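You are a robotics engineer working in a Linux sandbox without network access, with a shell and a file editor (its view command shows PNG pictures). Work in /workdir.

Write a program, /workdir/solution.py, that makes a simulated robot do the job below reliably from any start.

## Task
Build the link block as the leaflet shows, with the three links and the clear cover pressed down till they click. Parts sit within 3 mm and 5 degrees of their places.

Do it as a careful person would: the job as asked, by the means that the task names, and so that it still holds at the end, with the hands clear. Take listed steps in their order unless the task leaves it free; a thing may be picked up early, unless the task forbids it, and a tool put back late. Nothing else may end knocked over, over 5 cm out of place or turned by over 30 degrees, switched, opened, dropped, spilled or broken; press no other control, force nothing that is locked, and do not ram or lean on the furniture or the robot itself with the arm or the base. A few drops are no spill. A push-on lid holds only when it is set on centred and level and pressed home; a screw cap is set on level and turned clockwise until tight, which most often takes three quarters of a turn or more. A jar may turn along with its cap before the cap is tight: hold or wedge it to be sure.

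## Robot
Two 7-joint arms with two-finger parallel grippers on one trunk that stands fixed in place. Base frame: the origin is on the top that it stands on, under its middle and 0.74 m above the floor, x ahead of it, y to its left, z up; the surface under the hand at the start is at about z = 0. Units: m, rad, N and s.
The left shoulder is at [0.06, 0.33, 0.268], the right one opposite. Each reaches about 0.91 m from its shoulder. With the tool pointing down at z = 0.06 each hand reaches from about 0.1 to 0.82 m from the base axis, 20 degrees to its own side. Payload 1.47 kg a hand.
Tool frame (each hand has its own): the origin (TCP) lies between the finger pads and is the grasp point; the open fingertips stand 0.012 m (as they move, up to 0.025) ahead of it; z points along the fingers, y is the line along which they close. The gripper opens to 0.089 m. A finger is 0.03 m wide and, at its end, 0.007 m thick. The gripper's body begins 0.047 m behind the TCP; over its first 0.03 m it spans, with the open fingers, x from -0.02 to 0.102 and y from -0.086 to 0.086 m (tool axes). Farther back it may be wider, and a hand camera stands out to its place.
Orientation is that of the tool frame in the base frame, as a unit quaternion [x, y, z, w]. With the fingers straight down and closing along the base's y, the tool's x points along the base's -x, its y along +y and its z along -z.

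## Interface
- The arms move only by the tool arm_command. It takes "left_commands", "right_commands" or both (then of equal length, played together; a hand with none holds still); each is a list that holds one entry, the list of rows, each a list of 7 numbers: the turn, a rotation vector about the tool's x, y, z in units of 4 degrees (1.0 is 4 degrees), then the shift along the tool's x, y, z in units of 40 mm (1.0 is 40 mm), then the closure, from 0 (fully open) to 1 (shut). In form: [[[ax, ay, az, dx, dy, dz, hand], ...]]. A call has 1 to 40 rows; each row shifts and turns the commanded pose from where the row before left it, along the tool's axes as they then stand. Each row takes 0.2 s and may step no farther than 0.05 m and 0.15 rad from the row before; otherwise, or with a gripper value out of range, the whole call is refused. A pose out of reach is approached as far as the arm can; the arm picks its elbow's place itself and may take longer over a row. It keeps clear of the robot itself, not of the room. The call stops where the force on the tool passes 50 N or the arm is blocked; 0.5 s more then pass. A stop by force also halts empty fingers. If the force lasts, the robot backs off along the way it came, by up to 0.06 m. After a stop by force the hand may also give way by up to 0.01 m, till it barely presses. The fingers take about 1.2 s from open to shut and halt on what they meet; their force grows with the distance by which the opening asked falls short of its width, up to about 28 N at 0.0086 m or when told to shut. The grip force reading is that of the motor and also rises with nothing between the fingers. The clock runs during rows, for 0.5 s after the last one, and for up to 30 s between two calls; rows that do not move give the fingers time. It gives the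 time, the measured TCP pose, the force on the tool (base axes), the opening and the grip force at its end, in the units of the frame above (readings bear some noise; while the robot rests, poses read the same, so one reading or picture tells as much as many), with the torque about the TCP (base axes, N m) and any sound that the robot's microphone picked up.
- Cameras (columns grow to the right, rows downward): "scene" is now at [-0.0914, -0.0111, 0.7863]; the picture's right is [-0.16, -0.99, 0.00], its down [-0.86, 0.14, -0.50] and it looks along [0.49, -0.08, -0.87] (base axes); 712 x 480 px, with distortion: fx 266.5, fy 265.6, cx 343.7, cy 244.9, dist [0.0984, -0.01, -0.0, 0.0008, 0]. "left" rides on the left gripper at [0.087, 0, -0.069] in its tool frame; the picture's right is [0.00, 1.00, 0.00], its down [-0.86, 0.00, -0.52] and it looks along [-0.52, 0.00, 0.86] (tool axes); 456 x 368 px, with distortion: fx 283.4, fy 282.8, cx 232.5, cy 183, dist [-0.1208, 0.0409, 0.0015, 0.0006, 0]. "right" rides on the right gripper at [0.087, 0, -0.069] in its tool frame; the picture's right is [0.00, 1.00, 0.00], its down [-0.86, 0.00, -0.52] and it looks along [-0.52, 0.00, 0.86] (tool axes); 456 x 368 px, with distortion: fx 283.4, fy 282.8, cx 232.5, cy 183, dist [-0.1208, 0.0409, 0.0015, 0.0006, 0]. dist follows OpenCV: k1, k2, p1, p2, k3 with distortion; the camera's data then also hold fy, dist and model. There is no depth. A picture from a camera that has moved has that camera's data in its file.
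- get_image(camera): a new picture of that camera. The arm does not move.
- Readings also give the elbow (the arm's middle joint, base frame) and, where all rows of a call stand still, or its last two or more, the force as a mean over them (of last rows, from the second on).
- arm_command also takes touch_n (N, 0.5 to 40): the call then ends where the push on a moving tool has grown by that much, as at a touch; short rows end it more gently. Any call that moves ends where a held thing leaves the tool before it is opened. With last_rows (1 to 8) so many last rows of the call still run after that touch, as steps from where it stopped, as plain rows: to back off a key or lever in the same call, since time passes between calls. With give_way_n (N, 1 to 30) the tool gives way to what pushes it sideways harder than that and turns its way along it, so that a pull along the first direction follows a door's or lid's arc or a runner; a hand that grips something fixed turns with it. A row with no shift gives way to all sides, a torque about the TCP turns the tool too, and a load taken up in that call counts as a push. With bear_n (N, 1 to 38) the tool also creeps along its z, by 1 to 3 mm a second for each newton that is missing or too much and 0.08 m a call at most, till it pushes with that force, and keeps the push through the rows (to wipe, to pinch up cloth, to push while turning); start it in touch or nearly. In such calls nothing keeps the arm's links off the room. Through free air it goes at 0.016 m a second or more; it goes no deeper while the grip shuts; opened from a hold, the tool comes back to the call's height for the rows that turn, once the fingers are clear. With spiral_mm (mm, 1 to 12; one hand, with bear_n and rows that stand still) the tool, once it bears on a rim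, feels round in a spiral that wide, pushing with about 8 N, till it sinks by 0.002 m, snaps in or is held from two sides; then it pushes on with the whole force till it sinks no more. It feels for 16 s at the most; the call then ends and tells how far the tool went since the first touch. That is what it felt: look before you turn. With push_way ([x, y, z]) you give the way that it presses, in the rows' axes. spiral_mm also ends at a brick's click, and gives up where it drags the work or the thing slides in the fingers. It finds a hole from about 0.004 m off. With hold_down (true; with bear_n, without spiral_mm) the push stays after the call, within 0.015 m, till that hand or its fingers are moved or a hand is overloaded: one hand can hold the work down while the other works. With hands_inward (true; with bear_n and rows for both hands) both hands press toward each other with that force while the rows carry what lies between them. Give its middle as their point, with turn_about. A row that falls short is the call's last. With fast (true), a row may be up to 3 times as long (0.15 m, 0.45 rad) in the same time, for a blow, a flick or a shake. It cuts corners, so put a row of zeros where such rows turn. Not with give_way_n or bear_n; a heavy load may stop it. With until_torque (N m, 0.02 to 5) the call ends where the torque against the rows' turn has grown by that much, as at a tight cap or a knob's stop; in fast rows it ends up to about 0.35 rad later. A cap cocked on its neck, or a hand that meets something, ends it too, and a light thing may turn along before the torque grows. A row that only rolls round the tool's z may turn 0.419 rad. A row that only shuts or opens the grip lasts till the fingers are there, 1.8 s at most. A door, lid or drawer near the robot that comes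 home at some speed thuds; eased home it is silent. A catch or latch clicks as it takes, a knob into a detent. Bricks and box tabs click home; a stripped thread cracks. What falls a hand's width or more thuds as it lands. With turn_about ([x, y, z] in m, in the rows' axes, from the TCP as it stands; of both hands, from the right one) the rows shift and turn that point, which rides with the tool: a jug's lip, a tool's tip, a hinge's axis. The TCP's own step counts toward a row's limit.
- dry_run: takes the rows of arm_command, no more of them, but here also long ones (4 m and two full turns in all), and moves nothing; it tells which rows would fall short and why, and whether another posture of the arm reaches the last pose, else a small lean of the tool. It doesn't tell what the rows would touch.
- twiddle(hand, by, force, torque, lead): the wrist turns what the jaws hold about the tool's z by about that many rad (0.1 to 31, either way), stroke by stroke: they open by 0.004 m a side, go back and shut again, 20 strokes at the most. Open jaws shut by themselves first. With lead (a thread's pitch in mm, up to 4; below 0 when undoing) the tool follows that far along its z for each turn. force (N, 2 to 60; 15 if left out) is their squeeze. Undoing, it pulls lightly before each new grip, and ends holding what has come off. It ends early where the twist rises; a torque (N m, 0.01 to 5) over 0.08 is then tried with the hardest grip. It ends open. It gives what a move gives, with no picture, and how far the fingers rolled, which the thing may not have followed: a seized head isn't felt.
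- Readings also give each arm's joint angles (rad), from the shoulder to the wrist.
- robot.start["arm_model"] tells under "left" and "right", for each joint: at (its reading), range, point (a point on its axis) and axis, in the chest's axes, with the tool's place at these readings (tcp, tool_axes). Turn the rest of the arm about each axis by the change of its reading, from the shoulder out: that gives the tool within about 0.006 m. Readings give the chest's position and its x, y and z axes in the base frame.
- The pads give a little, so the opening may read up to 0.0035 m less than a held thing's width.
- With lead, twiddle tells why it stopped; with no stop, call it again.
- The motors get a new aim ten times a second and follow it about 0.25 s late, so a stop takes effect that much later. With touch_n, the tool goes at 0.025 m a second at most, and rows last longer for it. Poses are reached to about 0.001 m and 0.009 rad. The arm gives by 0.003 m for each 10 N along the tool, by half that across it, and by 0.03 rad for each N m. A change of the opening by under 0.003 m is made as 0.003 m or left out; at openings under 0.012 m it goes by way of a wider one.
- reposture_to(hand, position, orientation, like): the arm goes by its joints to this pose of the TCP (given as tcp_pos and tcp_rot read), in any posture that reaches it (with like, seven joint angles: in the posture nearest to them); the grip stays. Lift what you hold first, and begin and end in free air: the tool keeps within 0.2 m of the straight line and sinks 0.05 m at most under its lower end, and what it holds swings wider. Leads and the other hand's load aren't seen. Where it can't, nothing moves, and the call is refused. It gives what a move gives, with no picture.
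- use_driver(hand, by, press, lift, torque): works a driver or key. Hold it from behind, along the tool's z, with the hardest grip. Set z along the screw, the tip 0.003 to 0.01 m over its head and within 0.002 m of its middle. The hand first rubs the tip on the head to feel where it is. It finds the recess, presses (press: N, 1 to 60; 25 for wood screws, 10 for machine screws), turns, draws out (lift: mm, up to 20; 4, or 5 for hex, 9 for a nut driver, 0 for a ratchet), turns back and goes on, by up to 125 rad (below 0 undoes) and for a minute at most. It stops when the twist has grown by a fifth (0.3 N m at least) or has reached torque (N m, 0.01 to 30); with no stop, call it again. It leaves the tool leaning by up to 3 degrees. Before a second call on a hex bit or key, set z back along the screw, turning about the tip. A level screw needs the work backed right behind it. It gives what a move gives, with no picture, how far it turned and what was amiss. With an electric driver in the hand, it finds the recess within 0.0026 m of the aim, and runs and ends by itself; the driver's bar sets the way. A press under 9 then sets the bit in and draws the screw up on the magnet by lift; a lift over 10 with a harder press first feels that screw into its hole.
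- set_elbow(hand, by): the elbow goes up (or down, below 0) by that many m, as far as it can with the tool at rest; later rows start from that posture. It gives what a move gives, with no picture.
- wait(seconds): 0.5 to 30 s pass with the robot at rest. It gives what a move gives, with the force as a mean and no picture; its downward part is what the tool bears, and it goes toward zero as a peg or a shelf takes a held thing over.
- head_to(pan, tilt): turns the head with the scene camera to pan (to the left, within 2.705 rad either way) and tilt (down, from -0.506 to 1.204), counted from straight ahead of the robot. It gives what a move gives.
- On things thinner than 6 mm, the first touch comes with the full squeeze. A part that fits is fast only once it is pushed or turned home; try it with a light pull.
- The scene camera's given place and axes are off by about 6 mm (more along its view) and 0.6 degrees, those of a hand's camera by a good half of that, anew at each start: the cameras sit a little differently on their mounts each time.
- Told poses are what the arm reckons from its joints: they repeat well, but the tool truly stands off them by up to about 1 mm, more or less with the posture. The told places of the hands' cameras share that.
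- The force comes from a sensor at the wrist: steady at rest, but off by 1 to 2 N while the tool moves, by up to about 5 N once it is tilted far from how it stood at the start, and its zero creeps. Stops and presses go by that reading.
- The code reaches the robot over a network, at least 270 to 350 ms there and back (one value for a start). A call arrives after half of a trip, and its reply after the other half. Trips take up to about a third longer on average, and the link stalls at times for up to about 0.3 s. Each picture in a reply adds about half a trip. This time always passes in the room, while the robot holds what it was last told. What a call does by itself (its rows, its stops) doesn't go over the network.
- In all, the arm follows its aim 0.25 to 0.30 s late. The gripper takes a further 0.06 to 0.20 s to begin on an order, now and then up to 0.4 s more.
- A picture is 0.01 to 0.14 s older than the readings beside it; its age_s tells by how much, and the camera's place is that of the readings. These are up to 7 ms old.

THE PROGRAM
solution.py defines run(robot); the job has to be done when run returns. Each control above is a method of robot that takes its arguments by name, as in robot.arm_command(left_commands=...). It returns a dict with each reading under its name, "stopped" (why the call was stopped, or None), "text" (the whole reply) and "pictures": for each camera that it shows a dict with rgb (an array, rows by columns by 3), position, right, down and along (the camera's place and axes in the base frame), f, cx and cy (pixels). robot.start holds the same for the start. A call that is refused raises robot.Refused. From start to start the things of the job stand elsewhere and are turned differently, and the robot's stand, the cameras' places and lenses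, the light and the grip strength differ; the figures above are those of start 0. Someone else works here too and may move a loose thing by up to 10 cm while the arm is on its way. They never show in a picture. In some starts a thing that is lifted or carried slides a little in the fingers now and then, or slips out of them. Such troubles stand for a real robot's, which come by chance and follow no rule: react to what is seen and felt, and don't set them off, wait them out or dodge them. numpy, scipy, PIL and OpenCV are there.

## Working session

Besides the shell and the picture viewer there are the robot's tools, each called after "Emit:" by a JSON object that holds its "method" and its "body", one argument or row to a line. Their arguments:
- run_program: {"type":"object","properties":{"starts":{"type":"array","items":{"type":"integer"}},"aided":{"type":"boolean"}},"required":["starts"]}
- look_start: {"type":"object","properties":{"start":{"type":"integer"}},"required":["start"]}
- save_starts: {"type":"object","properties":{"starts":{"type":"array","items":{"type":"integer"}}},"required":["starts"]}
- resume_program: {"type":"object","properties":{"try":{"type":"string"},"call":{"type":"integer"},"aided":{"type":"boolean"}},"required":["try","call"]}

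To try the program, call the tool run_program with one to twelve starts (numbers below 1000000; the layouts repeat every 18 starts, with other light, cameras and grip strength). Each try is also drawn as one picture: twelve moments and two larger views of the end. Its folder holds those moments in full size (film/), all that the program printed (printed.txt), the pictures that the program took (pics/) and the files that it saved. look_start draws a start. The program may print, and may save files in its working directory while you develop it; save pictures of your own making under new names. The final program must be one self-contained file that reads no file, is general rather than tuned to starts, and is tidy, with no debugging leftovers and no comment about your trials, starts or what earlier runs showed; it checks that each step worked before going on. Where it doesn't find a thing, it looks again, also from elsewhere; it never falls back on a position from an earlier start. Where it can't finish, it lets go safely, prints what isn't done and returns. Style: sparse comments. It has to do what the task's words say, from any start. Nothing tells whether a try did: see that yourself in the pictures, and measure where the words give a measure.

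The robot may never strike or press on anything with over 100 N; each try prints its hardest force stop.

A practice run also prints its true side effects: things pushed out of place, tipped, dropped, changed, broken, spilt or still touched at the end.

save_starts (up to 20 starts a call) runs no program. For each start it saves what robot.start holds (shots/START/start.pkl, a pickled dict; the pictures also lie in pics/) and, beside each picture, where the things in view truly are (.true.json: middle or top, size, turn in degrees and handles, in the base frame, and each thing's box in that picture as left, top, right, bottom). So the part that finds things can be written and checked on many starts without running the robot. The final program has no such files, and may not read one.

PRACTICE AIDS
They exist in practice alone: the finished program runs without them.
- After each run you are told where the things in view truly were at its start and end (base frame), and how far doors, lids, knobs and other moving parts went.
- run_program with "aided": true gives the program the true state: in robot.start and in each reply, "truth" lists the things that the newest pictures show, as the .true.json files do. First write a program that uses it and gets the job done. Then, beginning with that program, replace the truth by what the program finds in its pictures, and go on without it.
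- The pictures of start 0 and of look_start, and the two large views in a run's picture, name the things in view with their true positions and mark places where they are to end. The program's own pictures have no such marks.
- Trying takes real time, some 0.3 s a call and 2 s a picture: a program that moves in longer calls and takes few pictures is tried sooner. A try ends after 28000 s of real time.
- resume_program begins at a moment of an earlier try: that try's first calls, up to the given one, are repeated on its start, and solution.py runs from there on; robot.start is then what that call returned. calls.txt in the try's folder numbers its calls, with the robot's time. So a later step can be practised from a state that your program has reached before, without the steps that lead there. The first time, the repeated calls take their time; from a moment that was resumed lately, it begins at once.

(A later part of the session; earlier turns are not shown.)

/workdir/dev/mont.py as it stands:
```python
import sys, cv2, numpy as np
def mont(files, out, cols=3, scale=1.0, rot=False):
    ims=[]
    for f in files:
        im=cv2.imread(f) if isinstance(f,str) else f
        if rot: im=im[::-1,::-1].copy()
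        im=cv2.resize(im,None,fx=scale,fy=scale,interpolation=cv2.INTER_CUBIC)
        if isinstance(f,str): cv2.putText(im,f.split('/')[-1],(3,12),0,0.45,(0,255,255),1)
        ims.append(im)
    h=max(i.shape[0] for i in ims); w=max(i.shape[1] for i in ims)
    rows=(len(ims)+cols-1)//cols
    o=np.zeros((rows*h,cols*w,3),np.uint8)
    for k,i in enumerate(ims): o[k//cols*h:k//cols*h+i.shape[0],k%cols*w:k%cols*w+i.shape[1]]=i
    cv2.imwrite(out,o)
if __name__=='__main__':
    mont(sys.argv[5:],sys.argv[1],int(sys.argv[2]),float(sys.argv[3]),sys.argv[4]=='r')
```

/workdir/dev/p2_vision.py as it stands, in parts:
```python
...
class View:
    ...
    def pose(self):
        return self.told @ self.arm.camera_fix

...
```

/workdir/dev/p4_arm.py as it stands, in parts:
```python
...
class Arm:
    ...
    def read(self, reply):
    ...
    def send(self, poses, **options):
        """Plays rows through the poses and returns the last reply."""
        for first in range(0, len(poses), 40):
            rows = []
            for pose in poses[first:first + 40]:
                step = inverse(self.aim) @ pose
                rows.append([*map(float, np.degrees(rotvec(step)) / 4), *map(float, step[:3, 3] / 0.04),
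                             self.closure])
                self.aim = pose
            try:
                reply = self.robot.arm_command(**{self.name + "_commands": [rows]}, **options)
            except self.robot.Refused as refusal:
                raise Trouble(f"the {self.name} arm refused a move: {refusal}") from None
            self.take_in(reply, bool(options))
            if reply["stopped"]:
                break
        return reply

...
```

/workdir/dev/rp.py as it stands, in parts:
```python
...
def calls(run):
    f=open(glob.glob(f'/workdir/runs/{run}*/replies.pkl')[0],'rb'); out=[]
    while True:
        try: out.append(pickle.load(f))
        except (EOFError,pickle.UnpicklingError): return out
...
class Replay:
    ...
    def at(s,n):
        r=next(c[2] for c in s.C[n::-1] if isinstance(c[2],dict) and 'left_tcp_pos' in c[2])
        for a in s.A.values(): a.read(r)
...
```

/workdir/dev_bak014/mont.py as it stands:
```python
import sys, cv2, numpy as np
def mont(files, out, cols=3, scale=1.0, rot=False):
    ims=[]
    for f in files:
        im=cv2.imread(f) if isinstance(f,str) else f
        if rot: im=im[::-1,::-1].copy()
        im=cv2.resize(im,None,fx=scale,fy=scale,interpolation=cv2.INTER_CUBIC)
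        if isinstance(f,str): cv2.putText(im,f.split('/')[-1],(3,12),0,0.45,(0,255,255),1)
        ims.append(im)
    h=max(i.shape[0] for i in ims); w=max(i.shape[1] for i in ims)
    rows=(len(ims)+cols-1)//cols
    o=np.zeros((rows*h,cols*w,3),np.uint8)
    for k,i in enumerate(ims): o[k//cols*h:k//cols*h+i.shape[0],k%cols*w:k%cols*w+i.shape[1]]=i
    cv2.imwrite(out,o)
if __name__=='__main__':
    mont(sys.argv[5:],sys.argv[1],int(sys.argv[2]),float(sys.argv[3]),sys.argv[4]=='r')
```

View /workdir/tmp/v.png

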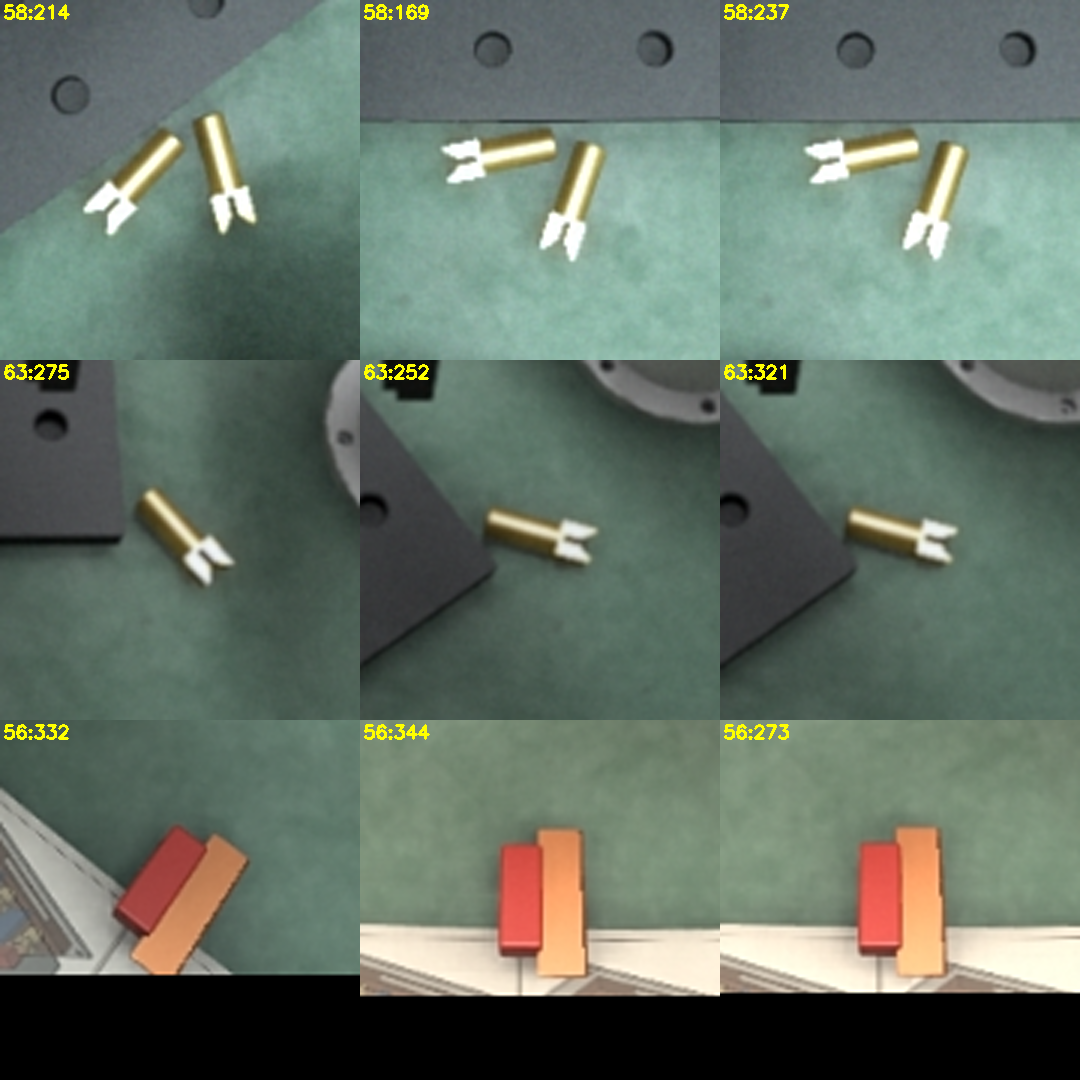

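```bash
cd /workdir; for s in 64 67; do echo "== $s"; grep -A60 -m1 "choose cover" runs/015_start$s/notes.txt | grep -v -e large -e ' base ' | cut -c1-150 | uniq -f1 | head -24; done; echo; for s in 55 60 61 65 68; do grep -B3 -A3 "cover is not where" runs/015_start$s/notes.txt | grep -v -e large -e ' base '| cut -c1-110; echo; done
```

```text
== 64
279/632 choose cover right cost 12.23 grip B2-/-35 [ 442. -313.   62.]
285/651   part (-0.9 -0.3 0.5|-0.8 0.4 -0.2) 1.4
290/660   part (0.1 -0.1 -0.3|0.0 -0.3 0.0) 1.36
293/666   grip w 3.2 (0.4 0.6 0.5|-0.1 -0.1 -0.2) [ 0.6 -0.5 -0.6]
294/667 set down right [ 439.8 -214.1   66.5] [-0.0, -0.82, -0.58]
296/669 REFUSED [0.03, 0.1, -0.79, 2.57, -1.93, -1.14, 0.53] [0.41, 0.08, -0.43, 2.41, -1.29, 0.22, 1.53]
298/671 REFUSED [0.05, -0.09, -0.76, 2.46, -2.1, -1.12, 0.84] [0.41, 0.03, -0.41, 2.38, -1.39, 0.17, 1.74]
299/671 REFUSED [0.05, -0.09, -0.76, 2.46, -2.1, -1.12, 0.84] [0.41, -0.02, -0.4, 2.36, -1.38, 0.24, 1.69]
301/673 REFUSED [0.04, -0.21, -0.69, 2.32, -2.22, -1.16, 1.11] [0.41, -0.02, -0.37, 2.31, -1.44, 0.15, 1.87]
303/674 REFUSED [0.1, -0.24, -0.7, 2.23, -2.26, -1.18, 1.24] [0.4, -0.1, -0.35, 2.25, -1.46, 0.2, 1.88]
303/674 TROUBLE the right hand finds no clear way
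305/676 REFUSED [0.1, -0.24, -0.7, 2.23, -2.26, -1.18, 1.24] [-0.32, -0.36, -0.37, 2.23, -1.14, 0.1, -0.23]
306/676 REFUSED [0.1, -0.24, -0.7, 2.23, -2.26, -1.18, 1.24] [-0.32, -0.35, -0.37, 2.13, -1.14, 0.19, -0.23]
307/676 REFUSED [0.1, -0.24, -0.7, 2.23, -2.26, -1.18, 1.24] [-0.32, -0.35, -0.37, 2.18, -1.14, 0.14, -0.23]
308/676 REFUSED [0.1, -0.24, -0.7, 2.23, -2.26, -1.18, 1.24] [-0.3, -0.36, -0.39, 2.23, -1.15, 0.1, 1.82]
309/676 REFUSED [0.1, -0.24, -0.7, 2.23, -2.26, -1.18, 1.24] [-0.29, -0.35, -0.39, 2.13, -1.15, 0.19, 1.81]
310/676 REFUSED [0.1, -0.24, -0.7, 2.23, -2.26, -1.18, 1.24] [-0.3, -0.36, -0.39, 2.18, -1.15, 0.14, 1.82]
311/676 REFUSED [0.1, -0.24, -0.7, 2.23, -2.26, -1.18, 1.24] [-0.37, -0.36, -0.33, 2.23, -1.12, 0.1, -0.57]
312/676 REFUSED [0.1, -0.24, -0.7, 2.23, -2.26, -1.18, 1.24] [-0.37, -0.35, -0.33, 2.13, -1.12, 0.19, -0.57]
313/676 REFUSED [0.1, -0.24, -0.7, 2.23, -2.26, -1.18, 1.24] [-0.37, -0.35, -0.33, 2.18, -1.12, 0.14, -0.57]
314/676 REFUSED [0.1, -0.24, -0.7, 2.23, -2.26, -1.18, 1.24] [-0.35, -0.36, -0.35, 2.23, -1.13, 0.1, 0.23]
315/676 REFUSED [0.1, -0.24, -0.7, 2.23, -2.26, -1.18, 1.24] [-0.35, -0.35, -0.35, 2.13, -1.13, 0.18, 0.23]
316/676 REFUSED [0.1, -0.24, -0.7, 2.23, -2.26, -1.18, 1.24] [-0.35, -0.35, -0.35, 2.18, -1.13, 0.14, 0.23]
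316/676 set down right [ 439.8 -214.1   66.5] [-0.0, -0.82, -0.58]
== 67
431/1023 choose cover right cost 11.57 grip B2-/-35 [ 383. -532.   61.]
439/1048   part (0.6 0.6 -0.9|-0.1 -0.5 -0.1) 1.3
442/1054   part (0.0 -0.1 0.2|0.0 0.1 -0.0) 1.22
445/1059   grip w 2.8 (0.2 0.8 -0.3|0.1 -0.2 0.1) [0.  0.8 0.4]
446/1060 set down right [ 391.3 -405.6   66.8] [0.0, -0.82, -0.58]
448/1062 REFUSED [-0.85, -0.72, -0.35, 3.02, 0.93, 0.97, -2.1] [-0.05, 0.47, 0.53, 2.24, 2.08, -1.38, -0.36]
449/1062 REFUSED [-0.85, -0.72, -0.35, 3.02, 0.93, 0.97, -2.1] [-0.43, -0.05, 0.06, 2.63, 1.47, -0.18, -1.15]
450/1062 REFUSED [-0.85, -0.72, -0.35, 3.02, 0.93, 0.97, -2.1] [-0.03, 0.55, 0.51, 2.25, 2.04, -1.36, -0.27]
455/1074   touch -0.2
457/1077 choose cover right cost 6.98 grip T27+/-45 [ 309. -461.   62.]
458/1084 TROUBLE the right hand finds no clear way
458/1084 choose cover right cost 6.98 grip T27-/45 [ 309. -461.   62.]
459/1094 TROUBLE the right hand finds no clear way
459/1094 choose cover right cost 7.38 grip T27+/-55 [ 309. -461.   62.]
460/1104 TROUBLE the right hand finds no clear way
471/1137 survey []
471/1137 TROUBLE no cover is seen that can be taken
482/1171 survey []
482/1171 TROUBLE no cover is seen that can be taken
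494/1202 survey [('c', 1.23, [187.0, -131.0, 55.0], 94)]
494/1202 choose cover right cost 7.36 grip T27-/55 [ 187. -131.   55.]
495/1210 TROUBLE the right hand finds no clear way
510/1245 survey []
510/1245 TROUBLE no cover is seen that can be taken

333/703   touch 9.6
335/706 choose cover right cost 0.25 grip T27- [ 290. -457.   70.]
341/720   part (3.6 4.0 0.5|0.9 -0.5 -0.6) 0.48
341/720 TROUBLE the cover is not where it was
365/774 survey [('c', 1.49, [317.0, -430.0, 71.0], 0)]

368/853   touch 10.6
370/856 choose cover right cost 0.43 grip T27+ [ 293. -298.   70.]
376/872   part (0.2 -2.8 0.2|3.3 0.3 -0.4) 0.7
376/872 TROUBLE the cover is not where it was
400/918 survey [('c', 1.45, [294.0, -253.0, 71.0], 0)]

298/664   touch 16.1
300/667 choose cover right cost 0.24 grip T27+ [ 338. -344.   70.]
306/678   part (-0.1 -0.8 0.1|1.9 -0.0 -1.1) 0.64
306/678 TROUBLE the cover is not where it was
328/732 survey [('c', 1.54, [338.0, -287.0, 71.0], 0)]

290/652   touch 10.2
292/655 choose cover right cost 1.29 grip T27+ [ 244. -293.   70.]
298/670   part (1.1 1.4 0.2|2.8 1.9 -1.4) 0.57
298/670 TROUBLE the cover is not where it was
322/726 survey [('c', 1.46, [226.0, -273.0, 71.0], 1)]

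308/678   touch 10.0
310/680 choose cover right cost 0.25 grip T27+ [ 361. -398.   70.]
316/696   part (-1.3 3.4 1.5|-0.9 0.4 0.0) 0.65
316/696 TROUBLE the cover is not where it was
338/745 survey [('c', 1.43, [360.0, -366.0, 71.0], 0)]
```

```bash
cd /workdir; python - <<'E'
import glob,re,collections,numpy as np
D=collections.defaultdict(list)
for f in sorted(glob.glob('runs/015*/notes.txt')):
    kind=None
    for l in open(f):
        w=l.split()
        if w[1]=='choose': kind=w[2]
        if w[1] in('seated','part','offered'): D[w[1],kind].append(float(w[-1]))
        if w[1]=='base': D['base',kind].append(float(w[-1]))
        if w[1]=='touch' and len(w)>3: D['touch',kind].append(float(w[2]))
for k in sorted(D,key=str):
    v=np.sort(D[k]); print(k,len(v),'low',v[:7].tolist(),'median',np.median(v),'high',v[-5:].tolist())
E
grep -h -A3 fingertips runs/015*/notes.txt | grep -e press -e fingertips| cut -c1-100 | head -12; grep -h -B2 -A1 spiral runs/015*/notes.txt | cut -c1-100; grep -c REFUSED runs/015*/notes.txt | tr '\n' ' '
```

```text
('base', 'barrier') 39 low [0.58, 0.59, 0.6, 0.6, 0.61, 0.62, 0.62] median 0.65 high [0.71, 0.72, 0.73, 0.73, 0.75]
('base', 'cover') 20 low [0.45, 0.49, 0.5, 0.52, 0.53, 0.55, 0.64] median 0.66 high [0.7, 0.7, 0.72, 0.72, 0.73]
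('base', 'link') 42 low [0.55, 0.56, 0.6, 0.6, 0.61, 0.62, 0.63] median 0.675 high [0.73, 0.73, 0.73, 0.75, 0.75]
('base', 'terminal') 134 low [0.08, 0.56, 0.56, 0.58, 0.59, 0.59, 0.6] median 0.72 high [0.79, 0.8, 0.8, 0.81, 0.84]
('base', None) 10 low [0.67, 0.69, 0.71, 0.74, 0.75, 0.76, 0.81] median 0.755 high [0.76, 0.81, 0.82, 0.82, 0.86]
('offered', 'barrier') 1 low [1.62] median 1.62 high [1.62]
('offered', 'link') 10 low [1.3, 1.3, 1.33, 1.33, 1.33, 1.34, 1.34] median 1.335 high [1.34, 1.34, 1.38, 1.4, 1.45]
('offered', 'terminal') 4 low [1.4, 1.41, 1.56, 1.59] median 1.4849999999999999 high [1.4, 1.41, 1.56, 1.59]
('part', 'barrier') 17 low [0.56, 1.16, 1.31, 1.32, 1.32, 1.35, 1.4] median 1.44 high [1.53, 1.55, 1.56, 1.65, 1.71]
('part', 'cover') 35 low [0.48, 0.57, 0.64, 0.65, 0.7, 1.22, 1.23] median 1.31 high [1.41, 1.41, 1.42, 1.43, 1.47]
('part', 'link') 26 low [1.25, 1.28, 1.29, 1.3, 1.31, 1.32, 1.33] median 1.39 high [1.44, 1.47, 1.49, 1.51, 1.74]
('part', 'terminal') 65 low [0.38, 0.57, 1.24, 1.34, 1.4, 1.4, 1.41] median 1.54 high [1.66, 1.66, 1.67, 1.68, 1.71]
('seated', 'barrier') 14 low [0.78, 1.18, 1.2, 1.24, 1.25, 1.25, 1.25] median 1.25 high [1.26, 1.26, 1.33, 1.34, 1.36]
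('seated', 'terminal') 56 low [-0.0, 0.0, 0.47, 0.6, 0.62, 0.69, 1.18] median 1.4049999999999998 high [1.53, 1.55, 1.56, 1.6, 1.61]
('touch', 'barrier') 17 low [-0.3, -0.2, -0.2, -0.1, -0.1, -0.1, 0.0] median 0.1 high [2.2, 16.0, 16.9, 19.0, 21.5]
('touch', 'cover') 5 low [1.5, 2.0, 2.0, 2.1, 5.7] median 2.0 high [1.5, 2.0, 2.0, 2.1, 5.7]
('touch', 'link') 23 low [-0.5, 0.0, 0.8, 0.9, 0.9, 1.0, 1.1] median 1.4 high [2.3, 2.3, 2.5, 2.6, 2.7]
('touch', 'terminal') 57 low [-0.7, -0.6, -0.6, -0.6, -0.6, -0.6, -0.6] median -0.1 high [13.2, 13.3, 13.5, 15.2, 19.4]
184/410   fingertips (0.6 -0.1 1.7|0.0 0.0 -0.0)
185/413   press (0.8 -0.8 0.4|0.2 0.1 -0.1) [-5.9 10.1 24.6] snap
220/478   fingertips (0.2 -0.5 2.2|-0.0 0.3 0.0)
221/480   press (2.3 1.7 1.0|0.1 -0.0 0.0) [-4.6 -5.2 25.2] snap
255/542   fingertips (-0.6 -0.1 1.8|-0.2 -0.2 -0.4)
256/545   press (-0.8 -0.9 0.4|-0.1 0.3 -0.1) [-5.2 12.5 27. ] snap
391/831   fingertips (0.6 0.1 1.9|0.1 0.2 -0.2)
392/834   press (0.4 0.2 0.6|-0.2 0.2 -0.2) [-8.7 -6.7 26. ] snap
228/537   fingertips (0.4 -0.6 1.4|0.2 0.0 -0.2)
229/539   press (0.6 -1.0 -0.3|0.1 -0.1 -0.2) [-5.5  8.9 26.2] snap
252/583   fingertips (0.2 -0.4 1.3|-0.0 0.2 0.1)
253/586   press (0.6 -0.7 -0.1|0.0 0.4 0.1) [-5.8  9.5 26.6] snap
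159/402   touch 19.4 (1.2 -1.1 19.4|0.3 0.4 0.1) [-0.1 -0.5  0.1]
160/404   press 18.6 [-1.3 -0.4 12. ] 
161/412   spiral 3.9 (1.2 -5.1 3.9|-2.7 -1.2 -0.4)
162/414   press 3.6 [-3.8  4.6 13.7] 
--
82/235   touch 15.2 (0.4 -0.2 15.2|-0.4 -0.0 0.1) [ 0.5 -0.1 -0.5]
83/237   press 14.8 [-2.2 -6.1 12. ] 
84/240   spiral 1.2 (-1.0 -3.2 1.1|2.2 -1.5 0.0)
85/242   press 0.9 [-3.2 -2.9 12.7] 
--
278/627   touch 21.5 (0.5 0.7 21.5|-0.1 -0.2 0.0) [0.3 0.1 1.1]
279/629   press 21.4 [ 0.7 -2.5 12.7] 
280/646   spiral 18.4 (1.9 -4.2 18.4|0.4 -0.0 -0.6)
281/648   press 18.4 [ 1.2 -1.8 13.4] 
--
288/659   touch 19.0 (1.4 0.6 19.0|0.2 -0.1 0.1) [0.6 0.3 1.3]
289/661   press 18.6 [ 0.8 -2.3 12.8] 
290/678   spiral 16.4 (1.4 -2.5 16.4|0.3 -0.5 -0.4)
291/680   press 16.4 [ 1.5 -3.8 15.2] 
--
298/690   touch 16.9 (0.3 0.4 16.9|0.4 0.3 -0.0) [0.6 0.1 1.7]
299/693   press 16.4 [ 2.1 -3.2 15. ] 
300/710   spiral 14.7 (0.4 -2.0 14.7|0.1 -0.1 0.4)
301/712   press 14.7 [ 2.  -4.4 13.5] 
runs/015_start55/notes.txt:0 runs/015_start56/notes.txt:3 runs/015_start58/notes.txt:0 runs/015_start60/notes.txt:0 runs/015_start61/notes.txt:0 runs/015_start63/notes.txt:0 runs/015_start64/notes.txt:179 runs/015_start65/notes.txt:0 runs/015_start67/notes.txt:3 runs/015_start68/notes.txt:0 
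```

```bash
cd /workdir; python - <<'E'
exec(open('/workdir/dev/rp.py').read().split("if __name__")[0])
for run,lo,hi in (('015_start68',303,311),('015_start61',293,301),('014_start36',284,292)):
    R=Replay(run); print(run,[l.strip()[:70] for l in open(R.dir+'notes.txt') if lo-12<int(l.split('/')[0])<=hi and ('choose' in l or 'set down' in l)])
    for n in range(lo,hi):
        name,kw,r=R.C[n]
        if name=='get_image' or isinstance(r,str): continue
        R.at(n); a=R.A['right']; print(n,name[:7],len(kw.get('right_commands',[[]])[0]),a.pose[:3,3]*1000,'z',a.pose[:3,2].round(2).tolist(),'y',a.pose[:3,1].round(2).tolist(),'w%.1f'%(a.width*1000),a.force,r['right_ft_torque'],r['right_grasp_force'],r.get('heard') or '')
E
```

```text
015_start68 ['293/647 choose cover right cost 6.99 grip T27+/45 [ 361. -398.   61.]', '306/671 set down right [ 361.1 -405.1  135.3] [-0.0, 0.7, -0.71]', '310/680 choose cover right cost 0.25 grip T27+ [ 361. -398.   70.]']
303 arm_com 1 [ 360.4 -308.3   92.1] z [0.01, -0.71, -0.7] y [1.0, 0.01, -0.0] w42.8 [ 0.1 -0.5 -0.8] [0.0, 0.01, 0.01] 0.1 
304 arm_com 7 [ 360.4 -332.5   68.7] z [0.01, -0.71, -0.7] y [1.0, 0.01, -0.0] w42.8 [ 0.   0.1 -0.8] [-0.08, 0.0, 0.02] 0.0 
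305 arm_com 1 [ 360.5 -332.4   68.9] z [0.01, -0.71, -0.7] y [1.0, 0.01, 0.0] w27.5 [-0.2  0.  -0.4] [-0.07, 0.05, -0.03] 27.8 
306 arm_com 1 [ 360.  -332.9  113.8] z [0.0, -0.71, -0.71] y [1.0, 0.01, -0.0] w27.5 [ 0.1 -0.1 -2.9] [0.07, 0.01, 0.01] 28.2 
307 arm_com 14 [ 360.7 -405.4  175.2] z [0.0, 0.7, -0.71] y [1.0, 0.0, 0.01] w27.5 [ 0.4 -0.1 -2.6] [0.03, 0.07, 0.04] 28.0 
308 arm_com 10 [ 360.5 -404.8  145.3] z [0.0, 0.71, -0.71] y [1.0, 0.0, 0.01] w27.5 [ 1.   0.  -1.5] [0.07, 0.16, 0.05] 27.9 
309 arm_com 1 [ 360.5 -404.9  145.3] z [0.0, 0.71, -0.71] y [1.0, 0.0, 0.01] w42.8 [ 0.4 -0.5 -0.4] [0.09, 0.06, 0.04] 0.1 
310 arm_com 2 [ 360.3 -447.2  187.5] z [0.01, 0.71, -0.71] y [1.0, -0.0, 0.01] w42.8 [ 0.5 -0.1 -0.7] [0.08, 0.07, 0.03] 0.1 
015_start61 ['295/657 set down right [ 337.7 -351.   134.6] [0.0, 0.71, -0.71]', '300/667 choose cover right cost 0.24 grip T27+ [ 338. -344.   70.]']
293 arm_com 7 [ 343.9 -201.9   68.8] z [0.67, -0.22, -0.71] y [-0.32, -0.95, -0.0] w42.9 [1.2 0.5 0.2] [-0.06, 0.12, -0.06] 0.1 
294 arm_com 1 [ 343.8 -201.8   68.9] z [0.67, -0.22, -0.71] y [-0.32, -0.95, -0.01] w27.5 [1.2 0.4 0.2] [-0.07, 0.08, -0.06] 28.5 
295 arm_com 1 [ 342.3 -202.   113. ] z [0.66, -0.22, -0.71] y [-0.31, -0.95, -0.0] w27.5 [ 1.2  0.4 -2. ] [0.0, 0.25, -0.05] 27.6 
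296 repostu 0 [ 425.7 -307.9  372.4] z [0.06, 0.0, -1.0] y [-0.98, -0.21, -0.06] w26.7 [ 1.1  0.4 -3.1] [-0.09, 0.1, 0.02] 27.3 
297 repostu 0 [ 338.1 -350.8  174.4] z [-0.0, 0.71, -0.71] y [-1.0, 0.0, 0.0] w26.1 [ 0.6  0.4 -2.1] [-0.09, 0.06, 0.08] 27.5 
298 arm_com 10 [ 338.1 -350.6  150.7] z [0.01, 0.71, -0.7] y [-1.0, 0.01, 0.0] w26.1 [0.8 0.2 0.1] [0.02, 0.07, 0.1] 28.4 
299 arm_com 1 [ 338.1 -350.7  150.7] z [0.01, 0.71, -0.7] y [-1.0, 0.01, 0.0] w43.2 [ 0.7  0.1 -0.1] [0.01, 0.06, 0.08] 0.1 
300 arm_com 2 [ 336.5 -393.3  192.8] z [0.01, 0.71, -0.7] y [-1.0, 0.02, 0.0] w43.2 [ 0.6  0.5 -0.3] [-0.02, 0.05, 0.08] 0.1 
014_start36 ['286/563 set down right [ 365.5 -423.4  132.8] [-0.0, -0.82, -0.57]', '291/574 choose cover right cost 0.29 grip T27+ [ 365. -432.   70.]']
284 arm_com 1 [ 490.5 -476.7   70.6] z [-0.57, -0.02, -0.82] y [0.03, -1.0, 0.0] w28.1 [-0.7 -0.2  0.4] [0.08, -0.09, -0.1] 27.9 
285 arm_com 1 [ 490.4 -476.1  115.5] z [-0.57, -0.02, -0.82] y [0.03, -1.0, 0.0] w28.1 [-0.7 -0.4 -2. ] [0.07, -0.2, -0.03] 28.1 
287 arm_com 20 [ 365.6 -423.9  172.5] z [-0.0, -0.82, -0.57] y [-1.0, -0.0, 0.01] w28.1 [ 2.8  0.9 -1.8] [0.0, 0.26, -0.37] 27.4 
289 arm_com 10 [ 365.8 -423.5  133.8] z [-0.0, -0.82, -0.57] y [-1.0, 0.0, 0.0] w28.1 [2.  1.4 0.1] [-0.06, 0.12, -0.31] 27.6 
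290 arm_com 1 [ 365.8 -423.5  133.7] z [0.0, -0.82, -0.57] y [-1.0, -0.0, -0.01] w42.9 [2.8 1.2 0.1] [-0.07, 0.25, -0.35] 0.0 
291 arm_com 2 [ 364.6 -373.8  168.2] z [0.01, -0.82, -0.57] y [-1.0, -0.0, -0.0] w42.9 [ 3.   1.3 -0.1] [-0.1, 0.26, -0.39] 0.2 
```

```bash
cd /workdir; sed -n '446,470p' runs/015_start67/log.txt | sed -e 's/arm_command//' -e "s/'//g" -e 's/orientation.*}/}/' | cut -c1-210 | head -16; python - <<'E'
exec(open('/workdir/dev/rp.py').read().split("if __name__")[0])
R=Replay('015_start67'); print(R.C[0][2]['arm_model']['right']['range']); a=R.A['right']; print(np.round(a.points,3).tolist())
for r in ('015_start56','015_start64'):
    print(set(c[2] for c in calls(r) if isinstance(c[2],str)))
E
grep -h -B1 -A1 REFUSED runs/015_start56/notes.txt | cut -c1-140
```

```text
446  {right_commands: 1 rows sum [0.0, 0.0, 0.0, 0.92, -0.0, -0.65] c=1.00} t=1060.2 [ 302.8 -474.7  111.5] q[-0.73, -0.44, -0.43, 3.02, 1.15, 0.87, -2.42] w=3.1 F[ 0.4  0.8 -1.3] 
447  {right_commands: 2 rows sum [0.0, 0.0, 0.0, 1.22, -0.01, -0.87] c=1.00} t=1062.0 [ 302.3 -475.5  171.9] q[-0.85, -0.72, -0.35, 3.02, 0.93, 0.97, -2.1] w=3.1 F[-0.1  0.6 -1.4] 
448 reposture_to {hand: right, position: [0.39, -0.41, 0.17], like: [-0.05, 0.47, 0.53, 2.24, 2.08, -1.38, -0.36], } REFUSED it found no way there; nothing moved
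449 reposture_to {hand: right, position: [0.41, -0.59, 0.13], like: [-0.43, -0.05, 0.06, 2.63, 1.47, -0.18, -1.15], } REFUSED it found no way there; nothing moved
450 reposture_to {hand: right, position: [0.39, -0.41, 0.14], like: [-0.03, 0.55, 0.51, 2.25, 2.04, -1.36, -0.27], } REFUSED it found no way there; nothing moved
451  {right_commands: 2 rows sum [0.0, 0.0, 0.0, 1.22, -0.01, -0.87] c=1.00} t=1064.6 [ 302.3 -474.4  232.4] q[-0.91, -0.89, -0.3, 2.95, 0.83, 1.11, -1.87] w=3.1 F[ 0.4  1.2 -1.3] 
452 reposture_to {hand: right, position: [0.44, -0.6, 0.23], like: [-0.5, -0.25, 0.13, 2.59, 1.47, -0.15, -1.16], } t=1067.0 [ 442.7 -599.5  230.1] q[-0.53, -0.24, 0.16, 2.57, 1.55, -0.13, -1.23] w=3.1 F[ 0.1  
453 reposture_to {hand: right, position: [0.39, -0.41, 0.2], like: [-0.08, 0.39, 0.55, 2.22, 2.12, -1.41, -0.45], } t=1069.7 [ 391.7 -405.2  196.1] q[-0.04, 0.39, 0.51, 2.22, 2.12, -1.4, -0.44] w=3.1 F[ 0.3  1.
454  {right_commands: 3 rows sum [0.0, 0.0, 0.0, -1.84, 0.01, 1.3] c=1.00} t=1071.1 [ 391.1 -405.9  107. ] q[0.03, 0.62, 0.45, 2.25, 2.02, -1.32, -0.2] w=3.1 F[-0.1  1.  -1.4] 
455  {right_commands: 10 rows sum [-0.01, 0.03, 0.0, -0.95, -0.0, 0.66] c=1.00, touch_n: 5} t=1074.1 [ 391.4 -404.6   66.6] q[0.07, 0.74, 0.41, 2.22, 1.97, -1.29, -0.12] w=2.8 F[0.1 1.2 1.1] stopped in row 10 (
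456  {right_commands: 1 rows sum [0.0, 0.0, 0.0, 0.0, 0.0, 0.0] c=0.79} t=1075.5 [ 391.3 -404.5   66.5] q[0.07, 0.74, 0.41, 2.23, 1.96, -1.29, -0.1] w=18.8 F[0.1 1.1 0.6] 
457  {right_commands: 2 rows sum [0.0, 0.0, 0.0, -0.0, -0.0, -1.5] c=0.79} t=1076.8 [ 390.5 -355.8  101.2] q[0.12, 0.69, 0.48, 2.16, 2.08, -1.39, -0.16] w=18.8 F[0.7 1.2 0.5] 
458  {right_commands: 1 rows sum [0.0, 0.0, 0.0, 0.0, 0.0, 0.0] c=0.51} t=1084.3 [ 390.6 -355.9  100.8] q[0.12, 0.69, 0.48, 2.16, 2.08, -1.39, -0.16] w=42.8 F[0.2 1.  0.4] 
459  {right_commands: 1 rows sum [0.0, 0.0, 0.0, 0.0, 0.0, 0.0] c=0.51} t=1094.2 [ 390.6 -355.9  100.8] q[0.12, 0.69, 0.48, 2.16, 2.08, -1.39, -0.16] w=42.8 F[0.3 1.  0.4] 
460  {right_commands: 1 rows sum [0.0, 0.0, 0.0, 0.0, 0.0, 0.0] c=0.51} t=1103.9 [ 390.6 -355.9  100.8] q[0.12, 0.69, 0.48, 2.16, 2.08, -1.39, -0.16] w=42.8 F[0.4 0.9 0.5] 
461  {left_commands: 37 rows sum [-0.4, -0.56, 72.41, 1.34, 2.66, -0.16] c=0.86} t=1117.3 [259.4  50.  329.1] q[0.96, -0.35, -0.1, 2.08, 0.13, 1.54, -2.29] w=12.0 F[ 1.  -0.8  1. ] 
[[-3.05433, 3.05433], [-2.02458, 2.05949], [-3.05433, 3.05433], [-0.05236, 3.15905], [-3.05433, 3.05433], [-1.65806, 3.10669], [-3.05433, 3.05433]]
[[0.06, -0.33, 0.268], [0.06, -0.33, 0.268], [-0.025, -0.195, 0.514], [0.017, -0.214, 0.539], [0.316, -0.396, 0.569], [0.316, -0.396, 0.569], [0.378, -0.439, 0.472]]
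{'it found no way there; nothing moved'}
{'it found no way there; nothing moved'}
109/283   grip w 16.3 (0.2 -1.0 -0.4|0.2 -0.1 0.0) [ 0.3 -0.9 -0.1]
111/284 REFUSED [0.8, -0.72, -0.91, 2.85, -0.3, 1.3, -2.45] [2.28, 0.58, -1.22, 1.95, 0.37, 1.52, 2.67]
112/284 REFUSED [0.8, -0.72, -0.91, 2.85, -0.3, 1.3, -2.45] [2.34, 0.5, -1.3, 1.87, 0.29, 1.65, 2.7]
114/289 REFUSED [0.75, -0.42, 0.03, 2.05, 0.01, 1.45, 0.17] [2.91, 0.31, -1.75, 2.24, 0.17, 1.48, 2.82]
117/295   base (0.8 -0.1 0.0|0.0 0.0 -0.1) 0.75
```

```bash
cd /workdir; ls; ls dev runs; wc -l dev/p*.py
```

```text
__pycache__
dev
dev_bak014
pics
runs
shots
solution.py
start0
tmp
dev:
__pycache__
build.sh
bv.py
collect.py
ed.py
exp2.py
fake.py
fake_l.py
fixL0.npy
fixR0.npy
fixes.pkl
kin0.py
lay.py
layouts.pkl
lib0.py
m1.py
m2.py
meas.py
mont.py
off.py
p0_dev.py
p1_geom.py
p2_vision.py
p3_find.py
p4_arm.py
p5_job.py
rp.py
t2.sh
t_a.py
t_b.py
t_c.py
t_d.py
t_e.py
t_f.py
t_find.py
t_g.py
t_h.py
vw.py
x.py

runs:
002_start1
003_start0
004_start0
005_start0
006_start5
007_start18
007_start21
008_start12
009_start12
010_start12
011_start12
012_start12
013_start19
013_start20
013_start22
013_start24
013_start25
013_start27
013_start28
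013_start29
013_start33
013_start34
014_start36
014_start39
014_start41
014_start48
015_start55
015_start56
015_start58
015_start60
015_start61
015_start63
015_start64
015_start65
015_start67
015_start68
   38 dev/p0_dev.py
  129 dev/p1_geom.py
  268 dev/p2_vision.py
  237 dev/p3_find.py
  378 dev/p4_arm.py
  615 dev/p5_job.py
 1665 total
```

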